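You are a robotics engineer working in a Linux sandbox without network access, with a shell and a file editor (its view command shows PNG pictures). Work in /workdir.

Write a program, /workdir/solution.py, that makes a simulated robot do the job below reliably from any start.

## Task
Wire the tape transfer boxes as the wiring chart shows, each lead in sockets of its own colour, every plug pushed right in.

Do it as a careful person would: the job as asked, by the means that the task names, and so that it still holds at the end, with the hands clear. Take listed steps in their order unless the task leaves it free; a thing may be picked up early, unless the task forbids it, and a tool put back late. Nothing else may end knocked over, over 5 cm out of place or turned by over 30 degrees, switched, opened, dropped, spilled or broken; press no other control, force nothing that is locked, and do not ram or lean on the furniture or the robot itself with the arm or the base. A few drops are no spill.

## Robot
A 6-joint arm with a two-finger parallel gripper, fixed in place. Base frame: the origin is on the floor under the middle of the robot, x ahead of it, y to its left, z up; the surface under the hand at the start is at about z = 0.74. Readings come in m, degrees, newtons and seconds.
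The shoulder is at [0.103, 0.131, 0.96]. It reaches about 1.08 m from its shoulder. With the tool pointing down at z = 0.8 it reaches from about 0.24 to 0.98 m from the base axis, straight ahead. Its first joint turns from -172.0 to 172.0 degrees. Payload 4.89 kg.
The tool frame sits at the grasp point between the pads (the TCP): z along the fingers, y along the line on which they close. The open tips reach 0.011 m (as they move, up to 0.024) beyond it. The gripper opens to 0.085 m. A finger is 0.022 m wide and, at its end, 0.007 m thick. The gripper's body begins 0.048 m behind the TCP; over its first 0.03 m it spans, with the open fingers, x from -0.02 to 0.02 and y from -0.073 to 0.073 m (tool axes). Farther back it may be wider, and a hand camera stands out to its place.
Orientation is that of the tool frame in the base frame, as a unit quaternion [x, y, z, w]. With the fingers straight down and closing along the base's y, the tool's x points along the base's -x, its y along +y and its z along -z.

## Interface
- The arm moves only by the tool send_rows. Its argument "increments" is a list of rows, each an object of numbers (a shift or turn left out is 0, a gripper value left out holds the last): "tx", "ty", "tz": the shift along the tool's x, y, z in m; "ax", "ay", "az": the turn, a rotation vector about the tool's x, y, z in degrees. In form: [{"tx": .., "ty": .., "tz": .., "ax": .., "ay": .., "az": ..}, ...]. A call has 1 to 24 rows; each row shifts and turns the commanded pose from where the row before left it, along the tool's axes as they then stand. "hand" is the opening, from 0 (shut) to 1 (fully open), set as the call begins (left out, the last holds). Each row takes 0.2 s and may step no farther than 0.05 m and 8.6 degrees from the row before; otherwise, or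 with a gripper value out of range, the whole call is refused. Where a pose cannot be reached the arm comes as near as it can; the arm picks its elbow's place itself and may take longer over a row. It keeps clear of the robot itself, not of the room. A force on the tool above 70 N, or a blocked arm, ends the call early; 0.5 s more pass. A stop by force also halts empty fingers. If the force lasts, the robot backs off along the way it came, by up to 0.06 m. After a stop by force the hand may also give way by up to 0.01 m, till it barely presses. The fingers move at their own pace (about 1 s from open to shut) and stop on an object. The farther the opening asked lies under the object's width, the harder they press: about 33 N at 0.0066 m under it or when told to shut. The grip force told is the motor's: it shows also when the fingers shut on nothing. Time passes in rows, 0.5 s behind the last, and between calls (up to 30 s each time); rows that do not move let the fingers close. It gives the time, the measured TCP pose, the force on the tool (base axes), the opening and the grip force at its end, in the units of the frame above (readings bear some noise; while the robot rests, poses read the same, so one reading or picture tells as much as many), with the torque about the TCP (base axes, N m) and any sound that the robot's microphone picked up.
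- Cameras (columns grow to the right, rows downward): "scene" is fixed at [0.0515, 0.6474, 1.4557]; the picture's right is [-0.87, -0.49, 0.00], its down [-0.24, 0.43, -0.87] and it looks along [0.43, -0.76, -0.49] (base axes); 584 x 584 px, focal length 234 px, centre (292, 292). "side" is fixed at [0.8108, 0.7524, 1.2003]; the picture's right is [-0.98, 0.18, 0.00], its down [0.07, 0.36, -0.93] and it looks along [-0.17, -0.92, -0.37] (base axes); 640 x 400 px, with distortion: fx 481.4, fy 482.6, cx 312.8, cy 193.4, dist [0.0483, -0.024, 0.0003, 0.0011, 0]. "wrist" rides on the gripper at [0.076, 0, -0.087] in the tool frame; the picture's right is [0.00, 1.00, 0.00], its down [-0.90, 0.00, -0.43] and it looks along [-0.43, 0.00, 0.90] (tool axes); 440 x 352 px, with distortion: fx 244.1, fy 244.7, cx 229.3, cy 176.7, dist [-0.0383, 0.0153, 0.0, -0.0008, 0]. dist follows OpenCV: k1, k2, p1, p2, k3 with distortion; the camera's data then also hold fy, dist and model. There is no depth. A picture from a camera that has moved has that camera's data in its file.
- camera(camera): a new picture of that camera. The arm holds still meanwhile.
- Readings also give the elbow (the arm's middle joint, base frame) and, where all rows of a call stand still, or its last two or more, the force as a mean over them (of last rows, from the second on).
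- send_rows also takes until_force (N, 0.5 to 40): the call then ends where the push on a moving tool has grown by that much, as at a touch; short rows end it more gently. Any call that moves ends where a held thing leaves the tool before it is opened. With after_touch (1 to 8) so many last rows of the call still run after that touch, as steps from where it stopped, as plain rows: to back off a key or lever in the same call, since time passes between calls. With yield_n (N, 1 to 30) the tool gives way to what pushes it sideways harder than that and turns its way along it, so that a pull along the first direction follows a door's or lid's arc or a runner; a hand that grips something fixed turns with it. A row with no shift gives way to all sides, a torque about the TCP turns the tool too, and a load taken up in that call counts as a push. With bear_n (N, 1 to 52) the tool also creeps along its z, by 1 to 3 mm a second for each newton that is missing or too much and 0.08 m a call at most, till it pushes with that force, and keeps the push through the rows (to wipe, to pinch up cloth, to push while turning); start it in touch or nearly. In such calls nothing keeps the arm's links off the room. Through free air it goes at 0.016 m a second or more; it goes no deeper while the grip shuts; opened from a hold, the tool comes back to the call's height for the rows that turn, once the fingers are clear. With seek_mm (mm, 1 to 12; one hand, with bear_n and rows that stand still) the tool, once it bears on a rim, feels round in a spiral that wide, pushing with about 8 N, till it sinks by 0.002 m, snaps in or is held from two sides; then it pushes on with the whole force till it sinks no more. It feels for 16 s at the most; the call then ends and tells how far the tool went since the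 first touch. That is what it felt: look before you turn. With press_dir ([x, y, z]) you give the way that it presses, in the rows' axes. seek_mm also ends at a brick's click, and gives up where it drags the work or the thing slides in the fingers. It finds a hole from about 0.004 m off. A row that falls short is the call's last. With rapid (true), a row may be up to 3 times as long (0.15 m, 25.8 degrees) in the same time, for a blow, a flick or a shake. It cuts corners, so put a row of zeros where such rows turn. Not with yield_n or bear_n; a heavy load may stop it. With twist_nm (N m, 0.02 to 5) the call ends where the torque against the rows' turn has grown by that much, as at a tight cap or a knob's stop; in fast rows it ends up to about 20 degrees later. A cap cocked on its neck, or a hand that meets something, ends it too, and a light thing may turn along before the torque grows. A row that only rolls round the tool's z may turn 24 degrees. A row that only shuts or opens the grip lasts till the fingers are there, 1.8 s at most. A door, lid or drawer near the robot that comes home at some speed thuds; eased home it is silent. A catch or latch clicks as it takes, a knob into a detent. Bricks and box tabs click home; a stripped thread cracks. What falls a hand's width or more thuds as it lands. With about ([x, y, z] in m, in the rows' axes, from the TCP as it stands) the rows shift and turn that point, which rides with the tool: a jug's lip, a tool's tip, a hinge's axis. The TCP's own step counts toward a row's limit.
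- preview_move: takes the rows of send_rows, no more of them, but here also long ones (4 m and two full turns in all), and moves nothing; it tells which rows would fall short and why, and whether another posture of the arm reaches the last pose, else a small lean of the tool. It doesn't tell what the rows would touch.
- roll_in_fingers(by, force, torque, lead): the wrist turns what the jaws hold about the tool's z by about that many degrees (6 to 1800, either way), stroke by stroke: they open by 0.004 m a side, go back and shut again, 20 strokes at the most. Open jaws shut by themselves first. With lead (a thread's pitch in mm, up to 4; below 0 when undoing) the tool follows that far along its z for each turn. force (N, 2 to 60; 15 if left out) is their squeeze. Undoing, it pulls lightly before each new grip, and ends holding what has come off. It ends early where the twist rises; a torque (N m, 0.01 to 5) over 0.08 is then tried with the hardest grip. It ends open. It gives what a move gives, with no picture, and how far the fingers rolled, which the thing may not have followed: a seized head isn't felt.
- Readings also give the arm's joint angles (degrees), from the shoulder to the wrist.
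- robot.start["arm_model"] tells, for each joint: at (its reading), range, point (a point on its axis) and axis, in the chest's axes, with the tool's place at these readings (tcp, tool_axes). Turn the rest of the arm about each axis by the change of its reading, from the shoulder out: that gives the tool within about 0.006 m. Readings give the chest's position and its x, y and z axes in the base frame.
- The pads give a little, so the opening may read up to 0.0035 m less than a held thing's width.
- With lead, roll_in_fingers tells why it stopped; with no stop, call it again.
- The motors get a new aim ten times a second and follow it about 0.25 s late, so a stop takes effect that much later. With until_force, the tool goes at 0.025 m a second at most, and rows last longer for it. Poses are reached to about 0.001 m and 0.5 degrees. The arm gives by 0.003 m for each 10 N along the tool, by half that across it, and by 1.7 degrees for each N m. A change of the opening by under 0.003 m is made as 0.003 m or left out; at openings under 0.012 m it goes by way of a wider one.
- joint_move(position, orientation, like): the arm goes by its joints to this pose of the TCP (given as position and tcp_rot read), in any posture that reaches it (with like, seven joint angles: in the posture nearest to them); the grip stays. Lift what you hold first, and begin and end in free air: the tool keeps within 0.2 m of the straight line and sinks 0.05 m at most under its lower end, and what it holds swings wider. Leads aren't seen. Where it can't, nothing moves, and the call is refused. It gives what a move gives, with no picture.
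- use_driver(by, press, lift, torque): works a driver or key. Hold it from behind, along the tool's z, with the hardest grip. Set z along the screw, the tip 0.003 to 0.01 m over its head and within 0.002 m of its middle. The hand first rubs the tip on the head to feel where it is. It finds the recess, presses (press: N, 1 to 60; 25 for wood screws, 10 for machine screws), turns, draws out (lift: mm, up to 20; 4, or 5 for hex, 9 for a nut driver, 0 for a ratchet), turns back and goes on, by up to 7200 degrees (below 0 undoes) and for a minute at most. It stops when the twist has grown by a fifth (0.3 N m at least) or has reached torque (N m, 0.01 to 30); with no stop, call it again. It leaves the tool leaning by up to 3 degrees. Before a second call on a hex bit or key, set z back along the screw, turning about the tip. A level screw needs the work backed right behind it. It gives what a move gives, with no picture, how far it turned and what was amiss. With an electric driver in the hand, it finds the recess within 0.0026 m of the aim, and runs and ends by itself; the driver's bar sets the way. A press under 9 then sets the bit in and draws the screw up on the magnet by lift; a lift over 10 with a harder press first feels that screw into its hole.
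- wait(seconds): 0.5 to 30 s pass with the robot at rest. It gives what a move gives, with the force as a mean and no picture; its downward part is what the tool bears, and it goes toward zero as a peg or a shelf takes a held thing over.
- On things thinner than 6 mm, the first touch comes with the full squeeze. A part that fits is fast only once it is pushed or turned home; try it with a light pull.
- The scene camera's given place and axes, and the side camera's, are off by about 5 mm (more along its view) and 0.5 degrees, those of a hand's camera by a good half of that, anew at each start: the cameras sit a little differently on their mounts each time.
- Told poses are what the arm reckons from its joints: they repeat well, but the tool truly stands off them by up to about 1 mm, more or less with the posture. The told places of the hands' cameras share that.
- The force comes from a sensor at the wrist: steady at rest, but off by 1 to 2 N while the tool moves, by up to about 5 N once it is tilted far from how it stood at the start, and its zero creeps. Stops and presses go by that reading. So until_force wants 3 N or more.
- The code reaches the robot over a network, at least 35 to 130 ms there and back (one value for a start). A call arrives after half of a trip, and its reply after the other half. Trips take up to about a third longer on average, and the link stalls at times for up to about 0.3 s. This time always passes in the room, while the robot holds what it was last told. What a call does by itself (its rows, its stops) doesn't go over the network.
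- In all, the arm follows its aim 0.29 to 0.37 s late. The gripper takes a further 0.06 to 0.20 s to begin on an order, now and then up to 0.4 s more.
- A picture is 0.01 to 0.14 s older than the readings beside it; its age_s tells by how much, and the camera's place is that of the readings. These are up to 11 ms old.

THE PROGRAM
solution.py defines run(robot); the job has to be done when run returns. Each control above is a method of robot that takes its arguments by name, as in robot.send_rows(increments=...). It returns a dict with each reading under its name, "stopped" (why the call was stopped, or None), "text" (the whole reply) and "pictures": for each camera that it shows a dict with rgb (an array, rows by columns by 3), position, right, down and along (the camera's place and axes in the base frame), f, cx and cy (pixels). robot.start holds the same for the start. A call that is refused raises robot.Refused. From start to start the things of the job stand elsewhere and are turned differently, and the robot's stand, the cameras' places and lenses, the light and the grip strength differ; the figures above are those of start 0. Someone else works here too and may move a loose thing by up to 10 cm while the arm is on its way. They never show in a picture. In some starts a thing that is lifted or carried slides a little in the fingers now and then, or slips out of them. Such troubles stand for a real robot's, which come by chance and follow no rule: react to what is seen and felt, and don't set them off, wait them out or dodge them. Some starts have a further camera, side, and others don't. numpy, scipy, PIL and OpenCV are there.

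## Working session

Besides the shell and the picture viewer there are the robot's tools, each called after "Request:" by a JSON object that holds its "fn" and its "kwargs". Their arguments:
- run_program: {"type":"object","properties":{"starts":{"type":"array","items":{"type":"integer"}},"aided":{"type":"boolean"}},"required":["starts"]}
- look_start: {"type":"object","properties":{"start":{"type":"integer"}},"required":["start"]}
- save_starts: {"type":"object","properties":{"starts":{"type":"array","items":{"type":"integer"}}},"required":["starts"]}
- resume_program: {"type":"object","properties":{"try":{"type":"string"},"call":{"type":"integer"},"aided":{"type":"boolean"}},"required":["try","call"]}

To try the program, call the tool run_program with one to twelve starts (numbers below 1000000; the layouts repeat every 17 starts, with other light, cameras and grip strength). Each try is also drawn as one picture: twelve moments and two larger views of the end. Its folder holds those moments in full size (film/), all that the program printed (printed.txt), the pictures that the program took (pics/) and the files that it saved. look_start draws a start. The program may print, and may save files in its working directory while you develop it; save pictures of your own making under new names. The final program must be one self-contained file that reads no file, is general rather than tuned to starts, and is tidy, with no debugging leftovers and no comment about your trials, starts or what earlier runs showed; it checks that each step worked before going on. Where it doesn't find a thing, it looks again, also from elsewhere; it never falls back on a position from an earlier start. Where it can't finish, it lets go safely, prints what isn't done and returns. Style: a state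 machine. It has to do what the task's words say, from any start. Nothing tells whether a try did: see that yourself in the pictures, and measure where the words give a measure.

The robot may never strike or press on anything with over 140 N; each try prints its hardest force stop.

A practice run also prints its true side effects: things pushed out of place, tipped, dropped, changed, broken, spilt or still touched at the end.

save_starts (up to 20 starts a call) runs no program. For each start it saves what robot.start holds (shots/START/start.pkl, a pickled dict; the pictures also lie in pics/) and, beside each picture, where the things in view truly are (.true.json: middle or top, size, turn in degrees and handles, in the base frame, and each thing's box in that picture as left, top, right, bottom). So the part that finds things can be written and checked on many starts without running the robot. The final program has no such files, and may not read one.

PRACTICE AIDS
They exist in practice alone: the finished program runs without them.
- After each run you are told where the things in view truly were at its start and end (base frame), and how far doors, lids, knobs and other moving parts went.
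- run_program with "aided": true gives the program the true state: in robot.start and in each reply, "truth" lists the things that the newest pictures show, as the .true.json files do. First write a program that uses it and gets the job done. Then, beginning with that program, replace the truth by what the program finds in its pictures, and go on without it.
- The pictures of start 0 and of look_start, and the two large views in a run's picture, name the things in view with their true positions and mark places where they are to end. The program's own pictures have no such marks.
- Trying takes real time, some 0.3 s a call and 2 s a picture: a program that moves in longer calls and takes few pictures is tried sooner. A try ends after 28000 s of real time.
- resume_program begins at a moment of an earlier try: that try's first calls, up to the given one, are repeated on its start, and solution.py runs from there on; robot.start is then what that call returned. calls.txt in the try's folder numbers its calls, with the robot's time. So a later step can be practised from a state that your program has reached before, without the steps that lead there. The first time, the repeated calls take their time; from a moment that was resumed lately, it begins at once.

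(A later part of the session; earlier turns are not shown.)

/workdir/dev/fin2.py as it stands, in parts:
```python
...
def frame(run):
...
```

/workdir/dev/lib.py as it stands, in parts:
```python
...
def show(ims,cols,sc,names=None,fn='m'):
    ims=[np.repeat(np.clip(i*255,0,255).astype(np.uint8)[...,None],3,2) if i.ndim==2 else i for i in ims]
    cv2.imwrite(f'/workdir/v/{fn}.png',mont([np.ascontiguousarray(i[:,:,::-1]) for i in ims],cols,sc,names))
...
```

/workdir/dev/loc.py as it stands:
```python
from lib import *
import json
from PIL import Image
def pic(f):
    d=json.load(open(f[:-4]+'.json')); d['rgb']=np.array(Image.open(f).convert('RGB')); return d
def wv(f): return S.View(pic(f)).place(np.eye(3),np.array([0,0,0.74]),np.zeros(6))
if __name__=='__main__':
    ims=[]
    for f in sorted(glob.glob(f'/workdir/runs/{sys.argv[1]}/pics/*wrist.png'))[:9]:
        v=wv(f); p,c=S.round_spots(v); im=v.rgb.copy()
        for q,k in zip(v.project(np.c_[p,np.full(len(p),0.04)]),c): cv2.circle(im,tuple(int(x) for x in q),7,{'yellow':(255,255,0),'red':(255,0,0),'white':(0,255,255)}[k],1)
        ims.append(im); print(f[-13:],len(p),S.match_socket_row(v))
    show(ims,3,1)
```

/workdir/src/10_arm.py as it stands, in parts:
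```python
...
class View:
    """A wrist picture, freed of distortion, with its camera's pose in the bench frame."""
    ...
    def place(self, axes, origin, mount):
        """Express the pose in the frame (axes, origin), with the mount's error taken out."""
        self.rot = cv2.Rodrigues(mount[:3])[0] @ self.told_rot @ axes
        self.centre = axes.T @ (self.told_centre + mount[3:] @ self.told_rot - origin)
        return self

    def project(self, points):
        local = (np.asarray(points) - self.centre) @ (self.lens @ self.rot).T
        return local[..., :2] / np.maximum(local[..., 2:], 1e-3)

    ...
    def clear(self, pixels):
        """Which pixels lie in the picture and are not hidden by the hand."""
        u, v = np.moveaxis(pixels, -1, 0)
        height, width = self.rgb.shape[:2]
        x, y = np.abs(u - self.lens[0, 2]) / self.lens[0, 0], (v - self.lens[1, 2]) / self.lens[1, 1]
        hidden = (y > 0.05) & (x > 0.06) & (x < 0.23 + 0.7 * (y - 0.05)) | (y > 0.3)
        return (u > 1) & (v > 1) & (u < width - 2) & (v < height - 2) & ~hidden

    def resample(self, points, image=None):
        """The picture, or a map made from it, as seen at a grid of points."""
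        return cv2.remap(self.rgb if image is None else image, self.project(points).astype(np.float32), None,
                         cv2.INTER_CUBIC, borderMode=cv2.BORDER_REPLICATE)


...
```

Request:
{"fn": "run_program", "kwargs": {"starts": [136,138,139,140,141,143,144,145,146,147,148,150]}}

```text
start 136: the program ran to its end; ended at 1669 s after 991 calls; force stops 0; side effects: none; picture: runs/042_start136/film.png
truly, at the start (base frame, m): yellow lead middle [0.767, 0.162, 0.742]; yellow plug middle [0.895, 0.16, 0.746], turned -102.0 degrees; yellow plug middle [0.885, 0.113, 0.746], turned -102.0 degrees; white lead middle [0.597, 0.066, 0.743]; white plug middle [0.692, -0.023, 0.746], turned -141.0 degrees; white plug middle [0.641, -0.053, 0.746], turned -150.0 degrees; red lead middle [0.72, 0.042, 0.742]; red plug middle [0.833, -0.017, 0.746], turned -128.0 degrees; red plug middle [0.804, -0.054, 0.746], turned -128.0 degrees; yellow lead middle [0.645, -0.03, 0.742]; yellow plug middle [0.739, -0.117, 0.746], turned -142.0 degrees; yellow plug middle [0.701, -0.145, 0.746], turned -143.0 degrees; white lead middle [0.494, -0.166, 0.742]; white plug middle [0.589, -0.252, 0.746], turned -143.0 degrees; white plug middle [0.55, -0.281, 0.746], turned -143.0 degrees; red lead middle [0.588, -0.086, 0.742]
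truly, at the end (base frame, m): yellow lead middle [0.845, 0.087, 0.759]; yellow plug middle [0.988, 0.064, 0.78], turned -135.0 degrees; yellow plug middle [0.867, -0.058, 0.78], turned -135.0 degrees; white lead middle [0.794, 0.024, 0.762]; white plug middle [0.957, 0.033, 0.78], turned -135.0 degrees; white plug middle [0.792, -0.133, 0.78], turned -135.0 degrees; red lead middle [0.776, 0.002, 0.76]; red plug middle [0.926, 0.001, 0.78], turned -135.0 degrees; red plug middle [0.761, -0.164, 0.78], turned -135.0 degrees; yellow lead middle [0.671, -0.105, 0.76]; yellow plug middle [0.836, -0.089, 0.78], turned -135.0 degrees; yellow plug middle [0.656, -0.269, 0.78], turned -135.0 degrees; white lead middle [0.589, -0.168, 0.759]; white plug middle [0.73, -0.195, 0.78], turned -135.0 degrees; white plug middle [0.624, -0.3, 0.78], turned -135.0 degrees; red lead middle [0.574, -0.184, 0.758]
Done: all leads are plugged in as the chart shows.

start 138: the program ran to its end; ended at 1372 s after 755 calls; force stops 0; side effects: none; picture: runs/042_start138/film.png
truly, at the start (base frame, m): yellow lead middle [0.795, 0.169, 0.741]; yellow plug middle [0.86, 0.059, 0.746], turned -161.0 degrees; yellow plug middle [0.814, 0.043, 0.746], turned -161.0 degrees; white lead middle [0.523, -0.054, 0.742]; white plug middle [0.631, -0.121, 0.746], turned -133.0 degrees; white plug middle [0.595, -0.16, 0.746], turned -134.0 degrees; red lead middle [0.666, 0.063, 0.742]; red plug middle [0.777, -0.001, 0.746], turned -131.0 degrees; red plug middle [0.745, -0.038, 0.746], turned -131.0 degrees; yellow lead middle [0.634, -0.134, 0.743]; yellow plug middle [0.75, -0.186, 0.746], turned -124.0 degrees; yellow plug middle [0.723, -0.226, 0.746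], turned -124.0 degrees; white lead middle [0.416, -0.325, 0.742]; white plug middle [0.532, -0.377, 0.746], turned -125.0 degrees; white plug middle [0.505, -0.416, 0.746], turned -125.0 degrees; red lead middle [0.503, -0.172, 0.742]
truly, at the end (base frame, m): yellow lead middle [0.809, -0.02, 0.759]; yellow plug middle [0.953, -0.043, 0.78], turned -135.0 degrees; yellow plug middle [0.832, -0.164, 0.78], turned -135.0 degrees; white lead middle [0.763, -0.078, 0.763]; white plug middle [0.922, -0.074, 0.78], turned -135.0 degrees; white plug middle [0.757, -0.239, 0.78], turned -135.0 degrees; red lead middle [0.73, -0.11, 0.76]; red plug middle [0.891, -0.105, 0.78], turned -135.0 degrees; red plug middle [0.725, -0.27, 0.78], turned -135.0 degrees; yellow lead middle [0.636, -0.21, 0.761]; yellow plug middle [0.8, -0.195, 0.78], turned -135.0 degrees; yellow plug middle [0.62, -0.376, 0.78], turned -135.0 degrees; white lead middle [0.549, -0.279, 0.76]; white plug middle [0.694, -0.301, 0.78], turned -135.0 degrees; white plug middle [0.589, -0.407, 0.78], turned -135.0 degrees; red lead middle [0.535, -0.293, 0.76]
Done: all leads are plugged in as the chart shows.

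start 139: the program ran to its end; ended at 1527 s after 832 calls; force stops 0; side effects: none; picture: runs/042_start139/film.png
truly, at the start (base frame, m): yellow lead middle [0.786, 0.23, 0.744]; yellow plug middle [0.911, 0.208, 0.746], turned -113.0 degrees; yellow plug middle [0.9, 0.177, 0.746], turned -102.0 degrees; white lead middle [0.685, 0.071, 0.744]; white plug middle [0.801, 0.02, 0.746], turned -124.0 degrees; white plug middle [0.775, -0.019, 0.746], turned -126.0 degrees; red lead middle [0.834, 0.144, 0.743]; red plug middle [0.946, 0.071, 0.746], turned -128.0 degrees; red plug middle [0.907, 0.048, 0.746], turned -130.0 degrees; yellow lead middle [0.639, 0.079, 0.745]; yellow plug middle [0.683, -0.034, 0.746], turned -167.0 degrees; yellow plug middle [0.642, -0.054, 0.746], turned -169.0 degrees; white lead middle [0.492, -0.213, 0.742]; white plug middle [0.613, -0.253, 0.746], turned -119.0 degrees; white plug middle [0.59, -0.295, 0.746], turned -119.0 degrees; red lead middle [0.619, -0.067, 0.742]
truly, at the end (base frame, m): yellow lead middle [0.873, 0.088, 0.763]; yellow plug middle [1.024, 0.099, 0.78], turned -135.0 degrees; yellow plug middle [0.902, -0.023, 0.78], turned -135.0 degrees; white lead middle [0.829, 0.05, 0.76]; white plug middle [0.993, 0.068, 0.78], turned -135.0 degrees; white plug middle [0.827, -0.098, 0.78], turned -135.0 degrees; red lead middle [0.83, 0.033, 0.766]; red plug middle [0.796, -0.129, 0.78], turned 45.0 degrees; red plug middle [0.962, 0.037, 0.78], turned 45.0 degrees; yellow lead middle [0.736, -0.072, 0.765]; yellow plug middle [0.871, -0.054, 0.78], turned -135.0 degrees; yellow plug middle [0.691, -0.234, 0.78], turned -135.0 degrees; white lead middle [0.625, -0.132,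 0.759]; white plug middle [0.765, -0.16, 0.78], turned -135.0 degrees; white plug middle [0.66, -0.265, 0.78], turned -135.0 degrees; red lead middle [0.581, -0.189, 0.763]
Done: all leads are plugged in as the chart shows.

start 140: the program ran to its end; ended at 1506 s after 785 calls; force stops 0; side effects: none; picture: runs/042_start140/film.png
truly, at the start (base frame, m): yellow lead middle [0.719, 0.141, 0.742]; yellow plug middle [0.833, 0.084, 0.746], turned -127.0 degrees; yellow plug middle [0.804, 0.045, 0.746], turned -127.0 degrees; white lead middle [0.571, -0.001, 0.742]; white plug middle [0.687, -0.055, 0.746], turned -126.0 degrees; white plug middle [0.658, -0.094, 0.746], turned -126.0 degrees; red lead middle [0.674, 0.06, 0.742]; red plug middle [0.782, -0.009, 0.746], turned -134.0 degrees; red plug middle [0.749, -0.044, 0.746], turned -134.0 degrees; yellow lead middle [0.519, -0.076, 0.742]; yellow plug middle [0.622, -0.152, 0.746], turned -137.0 degrees; yellow plug middle [0.587, -0.184, 0.746], turned -137.0 degrees; white lead middle [0.391, -0.226, 0.742]; white plug middle [0.468, -0.328, 0.746], turned -154.0 degrees; white plug middle [0.424, -0.349, 0.746], turned -154.0 degrees; red lead middle [0.466, -0.202, 0.742]
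truly, at the end (base frame, m): yellow lead middle [0.774, 0.016, 0.76]; yellow plug middle [0.918, -0.007, 0.78], turned -135.0 degrees; yellow plug middle [0.796, -0.129, 0.78], turned -135.0 degrees; white lead middle [0.735, -0.038, 0.76]; white plug middle [0.887, -0.038, 0.78], turned -135.0 degrees; white plug middle [0.721, -0.203, 0.78], turned -136.0 degrees; red lead middle [0.696, -0.073, 0.76]; red plug middle [0.855, -0.069, 0.78], turned -135.0 degrees; red plug middle [0.69, -0.235, 0.78], turned -136.0 degrees; yellow lead middle [0.6, -0.175, 0.76]; yellow plug middle [0.765, -0.16, 0.78], turned -135.0 degrees; yellow plug middle [0.585, -0.34, 0.78], turned -135.0 degrees; white lead middle [0.519, -0.237, 0.761]; white plug middle [0.659, -0.266, 0.78], turned -135.0 degrees; white plug middle [0.554, -0.371, 0.78], turned -135.0 degrees; red lead middle [0.505, -0.254, 0.76]
Done: all leads are plugged in as the chart shows.

start 141: the program ran to its end; ended at 977 s after 528 calls; force stops 0; side effects: none; picture: runs/042_start141/film.png
truly, at the start (base frame, m): yellow lead middle [0.913, 0.046, 0.745]; yellow plug middle [1.041, 0.072, 0.746], turned -85.0 degrees; yellow plug middle [1.036, 0.026, 0.746], turned -93.0 degrees; white lead middle [0.777, 0.013, 0.742]; white plug middle [0.891, -0.043, 0.746], turned -129.0 degrees; white plug middle [0.862, -0.083, 0.746], turned -129.0 degrees; red lead middle [0.897, 0.088, 0.743]; red plug middle [0.985, -0.005, 0.747], turned -145.0 degrees; red plug middle [0.943, -0.03, 0.746], turned -144.0 degrees; yellow lead middle [0.754, 0.0, 0.745]; yellow plug middle [0.829, -0.112, 0.746], turned -151.0 degrees; yellow plug middle [0.786, -0.112, 0.746], turned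 -149.0 degrees; white lead middle [0.599, -0.206, 0.742]; white plug middle [0.67, -0.315, 0.746], turned -153.0 degrees; white plug middle [0.628, -0.325, 0.746], turned -156.0 degrees; red lead middle [0.716, -0.102, 0.742]
truly, at the end (base frame, m): yellow lead middle [0.952, 0.051, 0.758]; yellow plug middle [1.094, 0.028, 0.78], turned -135.0 degrees; yellow plug middle [0.973, -0.093, 0.78], turned -135.0 degrees; white lead middle [0.899, -0.018, 0.761]; white plug middle [1.063, -0.003, 0.78], turned -134.0 degrees; white plug middle [0.898, -0.168, 0.78], turned -135.0 degrees; red lead middle [0.896, -0.042, 0.762]; red plug middle [1.032, -0.034, 0.78], turned -135.0 degrees; red plug middle [0.867, -0.199, 0.78], turned -136.0 degrees; yellow lead middle [0.775, -0.141, 0.761]; yellow plug middle [0.942, -0.124, 0.78], turned -135.0 degrees; yellow plug middle [0.762, -0.305, 0.78], turned -135.0 degrees; white lead middle [0.69, -0.209, 0.76]; white plug middle [0.836, -0.231, 0.78], turned -135.0 degrees; white plug middle [0.73, -0.336, 0.78], turned -135.0 degrees; red lead middle [0.673, -0.225, 0.76]
Done: all leads are plugged in as the chart shows.

start 143: the program ran to its end; ended at 1526 s after 792 calls; force stops 0; side effects: none; picture: runs/042_start143/film.png
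truly, at the start (base frame, m): yellow lead middle [0.802, 0.281, 0.742]; yellow plug middle [0.926, 0.252, 0.746], turned -114.0 degrees; yellow plug middle [0.907, 0.208, 0.746], turned -114.0 degrees; white lead middle [0.714, 0.094, 0.742]; white plug middle [0.832, 0.045, 0.746], turned -123.0 degrees; white plug middle [0.805, 0.005, 0.746], turned -123.0 degrees; red lead middle [0.787, 0.162, 0.742]; red plug middle [0.907, 0.118, 0.746], turned -121.0 degrees; red plug middle [0.883, 0.077, 0.746], turned -121.0 degrees; yellow lead middle [0.616, 0.098, 0.742]; yellow plug middle [0.712, 0.004, 0.746], turned -139.0 degrees; yellow plug middle [0.665, -0.011, 0.746], turned -143.0 degrees; white lead middle [0.466, -0.128, 0.744]; white plug middle [0.598, -0.128, 0.746], turned -98.0 degrees; white plug middle [0.58, -0.173, 0.746], turned -101.0 degrees; red lead middle [0.576, -0.017, 0.742]
truly, at the end (base frame, m): yellow lead middle [0.884, 0.196, 0.759]; yellow plug middle [1.024, 0.17, 0.78], turned -135.0 degrees; yellow plug middle [0.902, 0.048, 0.78], turned -135.0 degrees; white lead middle [0.829, 0.128, 0.762]; white plug middle [0.993, 0.138, 0.78], turned -134.0 degrees; white plug middle [0.827, -0.027, 0.78], turned -136.0 degrees; red lead middle [0.81, 0.11, 0.76]; red plug middle [0.962, 0.108, 0.78], turned -135.0 degrees; red plug middle [0.796, -0.058, 0.78], turned -136.0 degrees; yellow lead middle [0.706, 0.002, 0.762]; yellow plug middle [0.871, 0.017, 0.78], turned -134.0 degrees; yellow plug middle [0.691, -0.163, 0.78], turned -135.0 degrees; white lead middle [0.611, -0.086, 0.76]; white plug middle [0.765, -0.089, 0.78], turned -134.0 degrees; white plug middle [0.66, -0.194, 0.78], turned -135.0 degrees; red lead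 middle [0.599, -0.086, 0.757]
Done: all leads are plugged in as the chart shows.

start 144: the program ran to its end; ended at 1331 s after 682 calls; force stops 0; side effects: none; picture: runs/042_start144/film.png
truly, at the start (base frame, m): yellow lead middle [0.902, 0.13, 0.742]; yellow plug middle [1.026, 0.098, 0.746], turned -115.0 degrees; yellow plug middle [1.005, 0.055, 0.746], turned -115.0 degrees; white lead middle [0.716, 0.068, 0.744]; white plug middle [0.817, -0.019, 0.746], turned -136.0 degrees; white plug middle [0.774, -0.035, 0.746], turned -132.0 degrees; red lead middle [0.761, 0.129, 0.742]; red plug middle [0.883, 0.092, 0.746], turned -118.0 degrees; red plug middle [0.861, 0.049, 0.746], turned -118.0 degrees; yellow lead middle [0.67, 0.038, 0.743]; yellow plug middle [0.722, -0.078, 0.746], turned -165.0 degrees; yellow plug middle [0.663, -0.092, 0.746], turned -174.0 degrees; white lead middle [0.544, -0.143, 0.742]; white plug middle [0.637, -0.23, 0.746], turned -144.0 degrees; white plug middle [0.598, -0.258, 0.746], turned -144.0 degrees; red lead middle [0.667, -0.103, 0.744]
truly, at the end (base frame, m): yellow lead middle [0.916, 0.087, 0.76]; yellow plug middle [1.059, 0.064, 0.78], turned -135.0 degrees; yellow plug middle [0.938, -0.058, 0.78], turned -135.0 degrees; white lead middle [0.866, 0.026, 0.761]; white plug middle [1.028, 0.032, 0.78], turned -134.0 degrees; white plug middle [0.863, -0.133, 0.78], turned -135.0 degrees; red lead middle [0.836, -0.005, 0.759]; red plug middle [0.997, 0.001, 0.78], turned -135.0 degrees; red plug middle [0.832, -0.164, 0.78], turned -135.0 degrees; yellow lead middle [0.735, -0.112, 0.76]; yellow plug middle [0.906, -0.089, 0.78], turned -134.0 degrees; yellow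 plug middle [0.726, -0.269, 0.78], turned -135.0 degrees; white lead middle [0.66, -0.167, 0.76]; white plug middle [0.8, -0.195, 0.78], turned -135.0 degrees; white plug middle [0.695, -0.3, 0.78], turned -135.0 degrees; red lead middle [0.667, -0.186, 0.764]
Done: all leads are plugged in as the chart shows.

start 145: the program ran to its end; ended at 1113 s after 600 calls; force stops 0; side effects: none; picture: runs/042_start145/film.png
truly, at the start (base frame, m): yellow lead middle [0.874, 0.303, 0.742]; yellow plug middle [0.986, 0.242, 0.746], turned -129.0 degrees; yellow plug middle [0.956, 0.205, 0.746], turned -129.0 degrees; white lead middle [0.78, 0.168, 0.742]; white plug middle [0.845, 0.058, 0.746], turned -159.0 degrees; white plug middle [0.799, 0.041, 0.746], turned -161.0 degrees; red lead middle [0.795, 0.254, 0.743]; red plug middle [0.9, 0.172, 0.746], turned -134.0 degrees; red plug middle [0.857, 0.151, 0.746], turned -136.0 degrees; yellow lead middle [0.707, 0.078, 0.742]; yellow plug middle [0.777, -0.029, 0.746], turned -157.0 degrees; yellow plug middle [0.733, -0.047, 0.746], turned -157.0 degrees; white lead middle [0.52, -0.176, 0.742]; white plug middle [0.643, -0.209, 0.746], turned -113.0 degrees; white plug middle [0.621, -0.252, 0.746], turned -118.0 degrees; red lead middle [0.576, -0.023, 0.742]
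truly, at the end (base frame, m): yellow lead middle [0.914, 0.156, 0.761]; yellow plug middle [1.059, 0.134, 0.78], turned -135.0 degrees; yellow plug middle [0.938, 0.013, 0.78], turned -135.0 degrees; white lead middle [0.866, 0.092, 0.759]; white plug middle [1.028, 0.103, 0.78], turned -134.0 degrees; white plug middle [0.863, -0.062, 0.78], turned -135.0 degrees; red lead middle [0.844, 0.074, 0.761]; red plug middle [0.997, 0.072, 0.78], turned -135.0 degrees; red plug middle [0.832, -0.093, 0.78], turned -135.0 degrees; yellow lead middle [0.741, -0.035, 0.759]; yellow plug middle [0.906, -0.018, 0.78], turned -135.0 degrees; yellow plug middle [0.726, -0.199, 0.78], turned -135.0 degrees; white lead middle [0.65, -0.16, 0.77]; white plug middle [0.8, -0.125, 0.78], turned -134.0 degrees; white plug middle [0.695, -0.23, 0.78], turned -135.0 degrees; red lead middle [0.629, -0.215, 0.772]
Done: all leads are plugged in as the chart shows.

start 146: the program ran to its end; ended at 1246 s after 665 calls; force stops 0; side effects: none; picture: runs/042_start146/film.png
truly, at the start (base frame, m): yellow lead middle [0.74, 0.098, 0.744]; yellow plug middle [0.861, 0.059, 0.746], turned -120.0 degrees; yellow plug middle [0.837, 0.013, 0.747], turned -119.0 degrees; white lead middle [0.59, -0.017, 0.742]; white plug middle [0.703, -0.077, 0.746], turned -129.0 degrees; white plug middle [0.672, -0.114, 0.746], turned -129.0 degrees; red lead middle [0.826, 0.042, 0.742]; red plug middle [0.899, -0.063, 0.746], turned -156.0 degrees; red plug middle [0.855, -0.082, 0.746], turned -156.0 degrees; yellow lead middle [0.445, -0.134, 0.743]; yellow plug middle [0.557, -0.194, 0.746], turned -130.0 degrees; yellow plug middle [0.526, -0.232, 0.746],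 turned -129.0 degrees; white lead middle [0.479, -0.311, 0.742]; white plug middle [0.585, -0.38, 0.746], turned -132.0 degrees; white plug middle [0.553, -0.416, 0.746], turned -133.0 degrees; red lead middle [0.52, -0.174, 0.742]
truly, at the end (base frame, m): yellow lead middle [0.798, -0.034, 0.76]; yellow plug middle [0.953, -0.042, 0.78], turned -135.0 degrees; yellow plug middle [0.832, -0.164, 0.78], turned -135.0 degrees; white lead middle [0.759, -0.085, 0.76]; white plug middle [0.922, -0.073, 0.78], turned -135.0 degrees; white plug middle [0.757, -0.239, 0.78], turned -135.0 degrees; red lead middle [0.739, -0.103, 0.764]; red plug middle [0.891, -0.105, 0.78], turned -135.0 degrees; red plug middle [0.726, -0.27, 0.78], turned -135.0 degrees; yellow lead middle [0.637, -0.209, 0.764]; yellow plug middle [0.8, -0.195, 0.78], turned -135.0 degrees; yellow plug middle [0.62, -0.375, 0.78], turned -135.0 degrees; white lead middle [0.548, -0.28, 0.759]; white plug middle [0.694, -0.301, 0.78], turned -134.0 degrees; white plug middle [0.589, -0.407, 0.78], turned -135.0 degrees; red lead middle [0.533, -0.295, 0.76]
Done: all leads are plugged in as the chart shows.

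start 147: the program ran to its end; ended at 1145 s after 605 calls; force stops 0; side effects: none; picture: runs/042_start147/film.png
truly, at the start (base frame, m): yellow lead middle [0.825, 0.116, 0.741]; yellow plug middle [0.951, 0.097, 0.746], turned -109.0 degrees; yellow plug middle [0.935, 0.052, 0.746], turned -109.0 degrees; white lead middle [0.787, -0.099, 0.742]; white plug middle [0.896, -0.165, 0.746], turned -132.0 degrees; white plug middle [0.863, -0.201, 0.746], turned -132.0 degrees; red lead middle [0.825, -0.025, 0.742]; red plug middle [0.944, -0.072, 0.746], turned -123.0 degrees; red plug middle [0.918, -0.113, 0.746], turned -123.0 degrees; yellow lead middle [0.714, -0.159, 0.744]; yellow plug middle [0.828, -0.218, 0.746], turned -122.0 degrees; yellow plug middle [0.798, -0.253, 0.746], turned -129.0 degrees; white lead middle [0.632, -0.285, 0.742]; white plug middle [0.685, -0.401, 0.746], turned -166.0 degrees; white plug middle [0.638, -0.413, 0.746], turned -166.0 degrees; red lead middle [0.658, -0.154, 0.742]
truly, at the end (base frame, m): yellow lead middle [0.95, -0.021, 0.76]; yellow plug middle [1.095, -0.042, 0.78], turned -135.0 degrees; yellow plug middle [0.973, -0.164, 0.78], turned -135.0 degrees; white lead middle [0.898, -0.085, 0.761]; white plug middle [1.063, -0.074, 0.78], turned -134.0 degrees; white plug middle [0.898, -0.239, 0.78], turned -135.0 degrees; red lead middle [0.879, -0.106, 0.761]; red plug middle [1.032, -0.105, 0.78], turned -135.0 degrees; red plug middle [0.867, -0.27, 0.78], turned -135.0 degrees; yellow lead middle [0.778, -0.209, 0.762]; yellow plug middle [0.942, -0.195, 0.78], turned -135.0 degrees; yellow plug middle [0.762, -0.375, 0.78], turned -135.0 degrees; white lead middle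 [0.689, -0.281, 0.761]; white plug middle [0.836, -0.301, 0.78], turned -135.0 degrees; white plug middle [0.73, -0.407, 0.78], turned -135.0 degrees; red lead middle [0.673, -0.296, 0.759]
Done: all leads are plugged in as the chart shows.

start 148: the program ran to its end; ended at 1520 s after 827 calls; force stops 0; side effects: none; picture: runs/042_start148/film.png
truly, at the start (base frame, m): yellow lead middle [0.632, 0.459, 0.742]; yellow plug middle [0.76, 0.466, 0.746], turned -97.0 degrees; yellow plug middle [0.753, 0.418, 0.746], turned -97.0 degrees; white lead middle [0.593, 0.261, 0.742]; white plug middle [0.715, 0.247, 0.746], turned -105.0 degrees; white plug middle [0.709, 0.198, 0.746], turned -110.0 degrees; red lead middle [0.618, 0.345, 0.742]; red plug middle [0.743, 0.374, 0.746], turned -87.0 degrees; red plug middle [0.744, 0.325, 0.746], turned -89.0 degrees; yellow lead middle [0.566, 0.105, 0.743]; yellow plug middle [0.695, 0.128, 0.746], turned -87.0 degrees; yellow plug middle [0.687, 0.087, 0.747], turned -85.0 degrees; white lead middle [0.601, -0.06, 0.742]; white plug middle [0.728, -0.056, 0.746], turned -99.0 degrees; white plug middle [0.721, -0.104, 0.746], turned -99.0 degrees; red lead middle [0.639, 0.04, 0.744]
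truly, at the end (base frame, m): yellow lead middle [0.687, 0.347, 0.759]; yellow plug middle [0.804, 0.444, 0.78], turned -90.0 degrees; yellow plug middle [0.804, 0.272, 0.78], turned -90.0 degrees; white lead middle [0.696, 0.28, 0.761]; white plug middle [0.804, 0.4, 0.78], turned -90.0 degrees; white plug middle [0.804, 0.166, 0.78], turned -90.0 degrees; red lead middle [0.696, 0.252, 0.76]; red plug middle [0.803, 0.356, 0.78], turned -90.0 degrees; red plug middle [0.804, 0.123, 0.78], turned -91.0 degrees; yellow lead middle [0.7, 0.088, 0.76]; yellow plug middle [0.804, 0.228, 0.78], turned -89.0 degrees; yellow plug middle [0.804, -0.027, 0.78], turned -90.0 degrees; white lead middle [0.691, 0.023, 0.759]; white plug middle [0.804, 0.078, 0.78], turned -90.0 degrees; white plug middle [0.804, -0.071, 0.78], turned -90.0 degrees; red lead middle [0.702, -0.006, 0.762]
Done: all leads are plugged in as the chart shows.

start 150: the program ran to its end; ended at 1257 s after 687 calls; force stops 0; side effects: none; picture: runs/042_start150/film.png
truly, at the start (base frame, m): yellow lead middle [0.825, 0.039, 0.744]; yellow plug middle [0.936, -0.024, 0.746], turned -128.0 degrees; yellow plug middle [0.905, -0.059, 0.746], turned -138.0 degrees; white lead middle [0.712, -0.205, 0.742]; white plug middle [0.84, -0.201, 0.746], turned -99.0 degrees; white plug middle [0.832, -0.249, 0.746], turned -99.0 degrees; red lead middle [0.777, -0.008, 0.744]; red plug middle [0.869, -0.09, 0.746], turned -144.0 degrees; red plug middle [0.836, -0.126, 0.746], turned -141.0 degrees; yellow lead middle [0.55, -0.192, 0.742]; yellow plug middle [0.642, -0.28, 0.746], turned -144.0 degrees; yellow plug middle [0.603, -0.307, 0.746], turned -144.0 degrees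; white lead middle [0.525, -0.352, 0.742]; white plug middle [0.626, -0.429, 0.746], turned -138.0 degrees; white plug middle [0.59, -0.461, 0.746], turned -138.0 degrees; red lead middle [0.626, -0.264, 0.742]
truly, at the end (base frame, m): yellow lead middle [0.884, -0.087, 0.76]; yellow plug middle [1.024, -0.113, 0.78], turned -135.0 degrees; yellow plug middle [0.902, -0.235, 0.78], turned -135.0 degrees; white lead middle [0.828, -0.155, 0.761]; white plug middle [0.993, -0.144, 0.78], turned -134.0 degrees; white plug middle [0.827, -0.31, 0.78], turned -135.0 degrees; red lead middle [0.811, -0.172, 0.76]; red plug middle [0.962, -0.175, 0.78], turned -135.0 degrees; red plug middle [0.796, -0.341, 0.78], turned -136.0 degrees; yellow lead middle [0.695, -0.333, 0.77]; yellow plug middle [0.871, -0.266, 0.78], turned -134.0 degrees; yellow plug middle [0.691, -0.446, 0.78], turned -134.0 degrees; white lead middle [0.624, -0.344, 0.759]; white plug middle [0.765, -0.372, 0.78], turned -135.0 degrees; white plug middle [0.66, -0.477, 0.78], turned -135.0 degrees; red lead middle [0.608, -0.365, 0.761]
Done: all leads are plugged in as the chart shows.
```

```bash
cd /workdir/dev && md5sum /workdir/solution.py && python fin2.py 042 6 12; cp ../v/m.png ../v/m2.png; python fin2.py 042 0 6; ls /workdir/runs | grep ^042
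```

```text
93d52ee1be739a0eebde76d47b4a65c4  /workdir/solution.py
042_start144 [ 1.   2.  -0.5 -1.  -0.5  0.  -0.5  0.5 -0.5 -1.   1.  -1.5  0.   0.5  1.5  1. ]
042_start145 [ 0.25  1.75 -0.75 -0.25  1.25 -0.25 -1.25 -0.25 -0.75  1.25  0.75 -0.25 -0.25  2.25  1.25  2.25]
042_start146 [-1.   0.5 -0.5 -1.  -0.5  1.  -1.   0.  -2.  -0.5  0.5  0.   0.5  0.5  1.5  0. ]
042_start147 [ 1.5  1.  -1.5  0.   0.   1.  -1.5  0.  -1.   0.   0.5 -2.  -0.5  0.5  1.5 -2. ]
042_start148 [ 1.25  0.75 -0.25 -1.75 -1.75  0.25 -1.75 -0.25 -2.25  0.25  1.75 -0.75  1.75  2.25 -1.25  1.25]
042_start150 [ 0.25  1.25 -0.75 -1.25 -0.25  0.25 -1.25  0.75 -1.25  0.25  0.25 -0.75 -0.25 -0.75  1.75  2.25]
042_start136 [ 1.25  0.75 -0.75 -0.75 -0.25 -0.25 -0.75  0.25 -1.25  0.75  0.25 -1.25  1.25 -0.25  2.25  0.75]
042_start138 [-0.25  1.25 -0.25 -0.75  0.25  0.25 -0.75 -0.25 -0.75 -0.25  0.75 -1.25  1.25  0.75  3.25 10.75]
042_start139 [ 1.   1.5 -1.5 -0.5 -0.5  1.  -1.5  1.5 -1.5 -0.5  0.5 -1.  -0.5  0.5  1.   1. ]
042_start140 [ 1.   1.  -1.5 -1.5 -2.   0.  -2.  -2.   1.5  0.  -1.  -1.5  0.5  0.5  0.5  0.5]
042_start141 [ 1.   1.  -1.5  0.   0.   1.  -1.  -0.5 -1.5  1.5  1.  -1.   0.5  0.   0.  -0.5]
042_start143 [ 1.   0.  -1.   0.   1.   2.  -2.   0.  -1.5  0.5  1.  -1.   0.   1.   0.5 -0.5]
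042_start136
042_start138
042_start139
042_start140
042_start141
042_start143
042_start144
042_start145
042_start146
042_start147
042_start148
042_start150
```

View /workdir/v/m.png

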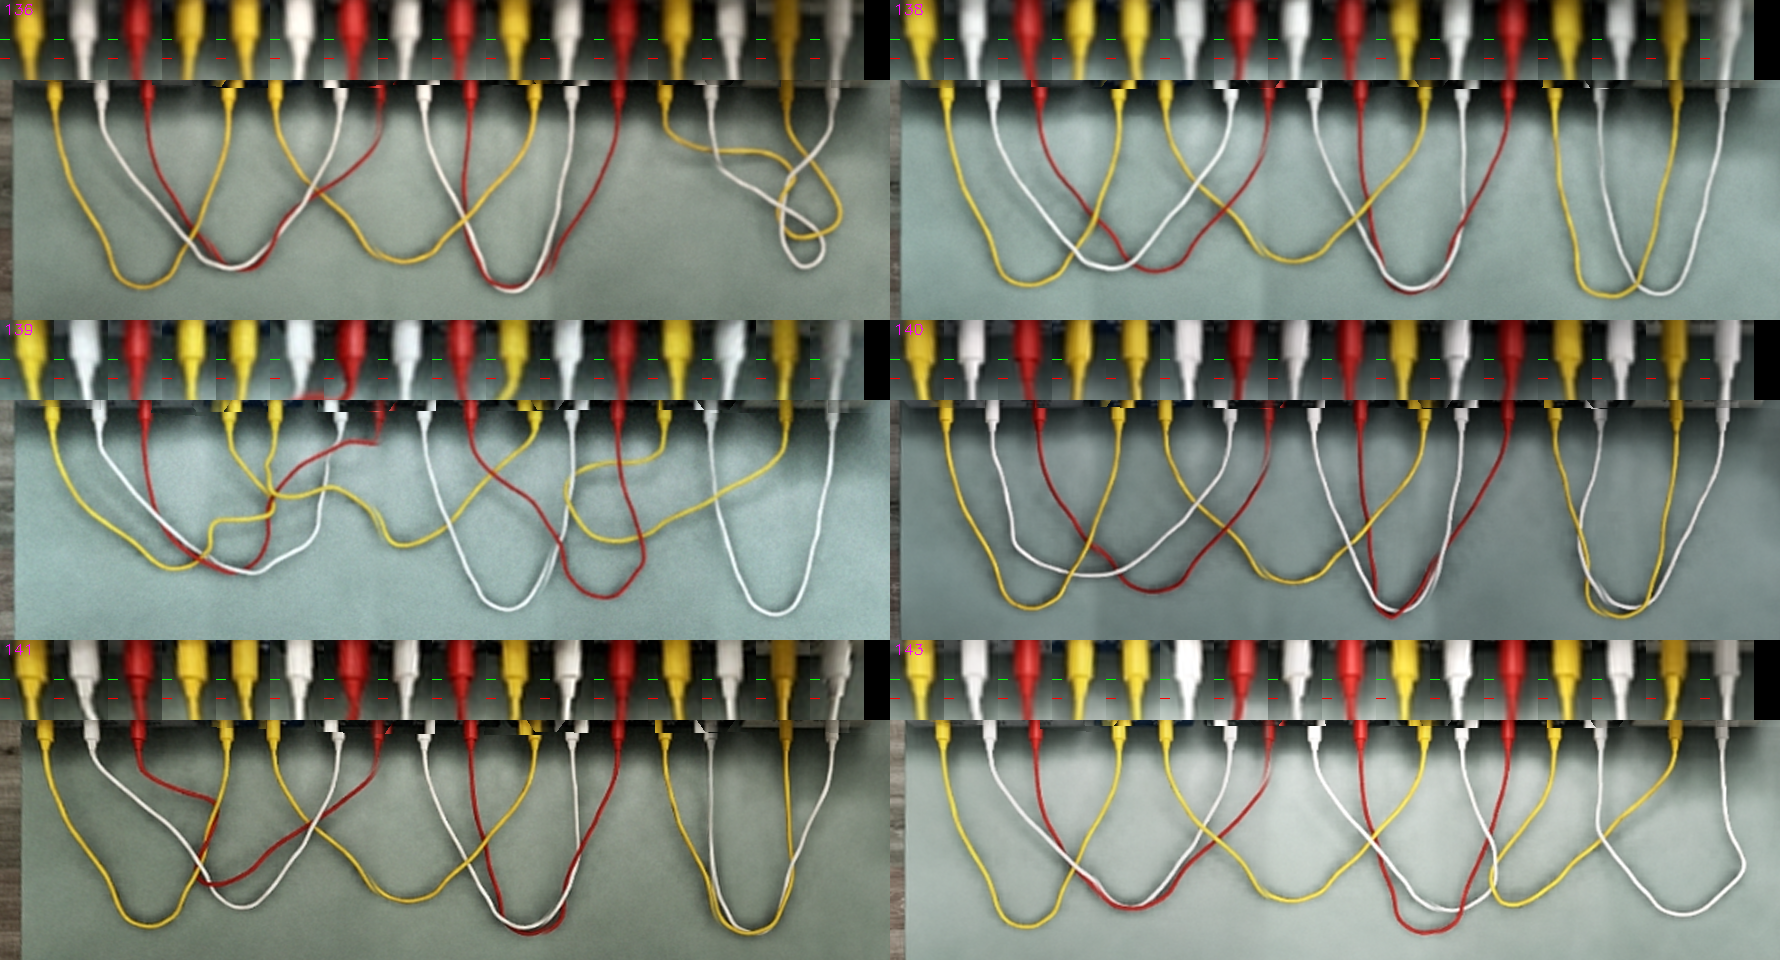

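View /workdir/v/m2.png

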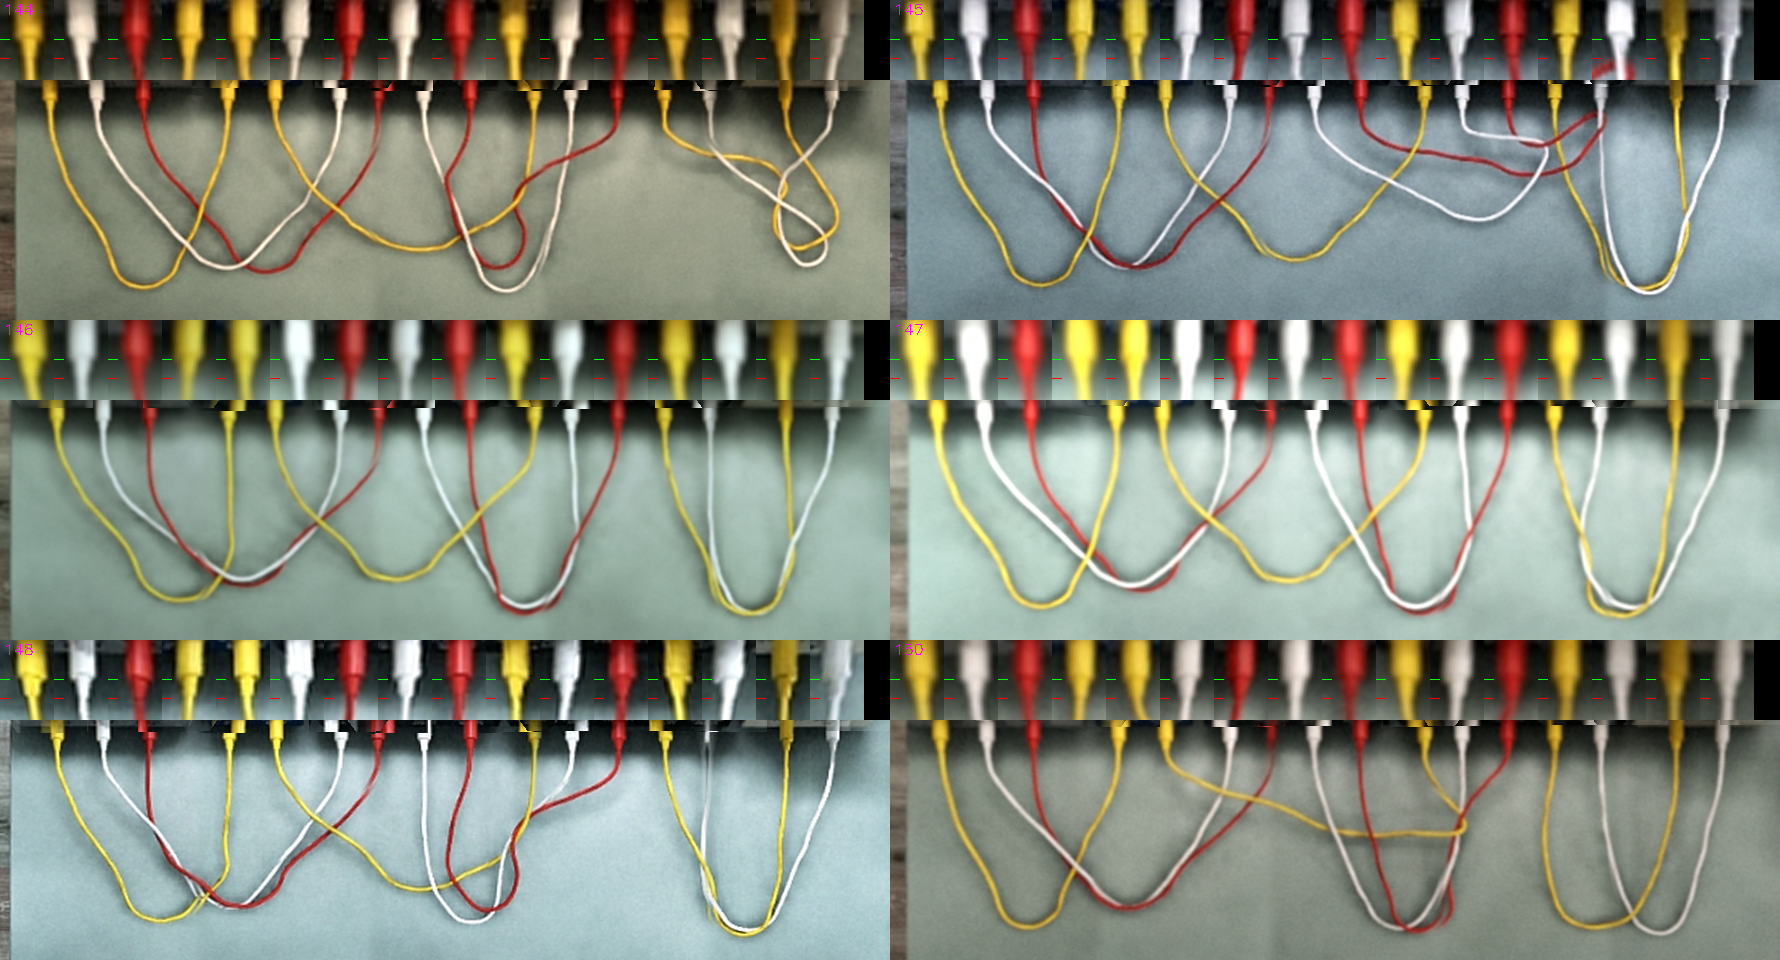

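```bash
cd /workdir/dev && cat fin2.py; ls /workdir/runs/042_start138 /workdir/runs/042_start138/film; ls /workdir/runs/042_start138/pics | tail -12; tail -30 /workdir/runs/042_start138/printed.txt; tail -30 /workdir/runs/042_start139/printed.txt
```

```text
from loc import *
import collections
# fin2.py NNN [from to]: verify final-file runs from their pictures alone
class A:
    def __init__(s): s.axes,s.origin,s.mount=np.eye(3),np.array([0,0,0.74]),np.zeros(6)
    def set_frame(s,a,o): s.axes,s.origin=a,o
def frame(run):
    fs=sorted(glob.glob(f'/workdir/runs/{run}/pics/*wrist.png'),key=lambda f:int(f.split('/')[-1].split('_')[0]))[1:]
    a=A(); rows=[]
    for i,f in enumerate(fs):
        row=S.match_socket_row(wv(f))
        if row and any(S.same_row(row,o) for o in rows): break
        rows+=[row] if row else []
    a.set_frame(S.turn(S.UP,row[1]),np.r_[row[0],0.74])
    vs=[S.View(pic(f)).place(a.axes,a.origin,a.mount) for f in fs[i+1:i+7]]
    so=np.c_[np.zeros(16),S.SOCKET_Y,np.full(16,0.04)]
    for _ in range(2): so,n=S.survey_sockets(a,vs,so)
    return a,so,fs
if __name__=='__main__':
    ims=[];names=[]
    for r in sorted(glob.glob(f'/workdir/runs/{sys.argv[1]}*'))[slice(*map(int,sys.argv[2:])) if sys.argv[2:] else slice(None)]:
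        run=r.split('/')[-1]; a,so,fs=frame(run)
        vs=[S.View(pic(f)).place(a.axes,a.origin,a.mount) for f in fs[-32:]]
        vs=[v for v in vs if v.centre[2]>0.385][-5:]
        im=mosaic(vs,0.018,0.001,(0.53,-0.36),(0.0,-0.24)); c=0.0005; row=[]; ds=[]
        for k,s in enumerate(so):
            x,y=np.meshgrid(np.arange(-0.008,-0.048,-c),s[1]+np.arange(0.0135,-0.0135,-c)[:54],indexing='ij'); P=np.stack([x,y,np.full_like(x,0.04)],-1)
            v=max(vs,key=lambda v:v.clear(v.project(P)).mean()-abs(v.centre[1]-s[1]))
            p=v.resample(P); q=p.astype(float); col=np.median(q[20:30,20:34].reshape(-1,3),0)
            w=(np.linalg.norm(q-col,axis=2)<0.5*np.linalg.norm(col-np.median(q[50:,[0,1,2,-3,-2,-1]].reshape(-1,3),0))).sum(1)*0.5
            w=np.convolve(w,np.ones(3)/3,'same'); i=np.argmax(w[28:56]-w[34:62])+31; ds.append(8+i*0.5)
            p[int(0.0195/c),:10]=(0,255,0); p[int(0.0295/c),:10]=(255,0,0); row.append(p)
        row=np.hstack(row); row=np.pad(row,((0,0),(0,im.shape[1]-row.shape[1]),(0,0)))
        ims.append(np.vstack([row,im])); names.append(run[9:]); print(run,np.array(ds)-np.median(ds))
    show(ims,2,1,names)
/workdir/runs/042_start138:
calls.txt
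film
film.png
pics
printed.txt
solution.py

/workdir/runs/042_start138/film:
00_0s.png
01_52s.png
02_93s.png
03_149s.png
04_214s.png
05_300s.png
06_477s.png
07_658s.png
08_870s.png
09_1018s.png
10_1190s.png
11_1372s.png
788_wrist.json
788_wrist.png
803_wrist.json
803_wrist.png
805_wrist.json
805_wrist.png
807_wrist.json
807_wrist.png
809_wrist.json
809_wrist.png
811_wrist.json
811_wrist.png
Done: all leads are plugged in as the chart shows.
Done: all leads are plugged in as the chart shows.
```

```bash
cd /workdir/dev && cat > chk138.py <<'E'
from fin2 import *
import cv2
def crop_views(run,k,n=14):
    a,so,fs=frame(run)
    out=[]
    for f in fs[-n:]:
        v=S.View(pic(f)).place(a.axes,a.origin,a.mount)
        c=0.0002
        x,y=np.meshgrid(np.arange(0.012,-0.056,-c),so[k][1]+np.arange(0.06,-0.02,-c),indexing='ij'); P=np.stack([x,y,np.full_like(x,0.04)],-1)
        cl=v.clear(v.project(P)).mean()
        if cl>0.7:
            p=v.resample(P).copy()
            p[int((0.012+0.0275)/c),::4]=(0,255,0); p[int((0.012+0.0375)/c),::4]=(255,0,0)
            out.append((p,f.split('/')[-1]+' %.2f %.2f %.2f'%tuple(v.centre)))
    return out
o=crop_views('042_start138',15,40)
print([t for _,t in o])
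o=o[-6:]
show([p for p,_ in o],3,1,[t for _,t in o])
E
python chk138.py; cp ../v/m.png ../v/m3.png; ls /workdir/runs/042_start139/pics | sort -n | tail -6
```

```text
['712_wrist.png -0.15 -0.10 0.41', '714_wrist.png -0.15 -0.27 0.41', '736_wrist.png -0.15 -0.10 0.41', '738_wrist.png -0.15 -0.27 0.41', '765_wrist.png -0.15 -0.10 0.41', '767_wrist.png -0.15 -0.27 0.41', '779_wrist.png -0.15 -0.10 0.41', '781_wrist.png -0.15 -0.27 0.41', '784_wrist.png -0.26 0.27 0.19', '809_wrist.png -0.15 -0.10 0.41', '811_wrist.png -0.15 -0.27 0.41']
885_wrist.json
885_wrist.png
887_wrist.json
887_wrist.png
889_wrist.json
889_wrist.png
```

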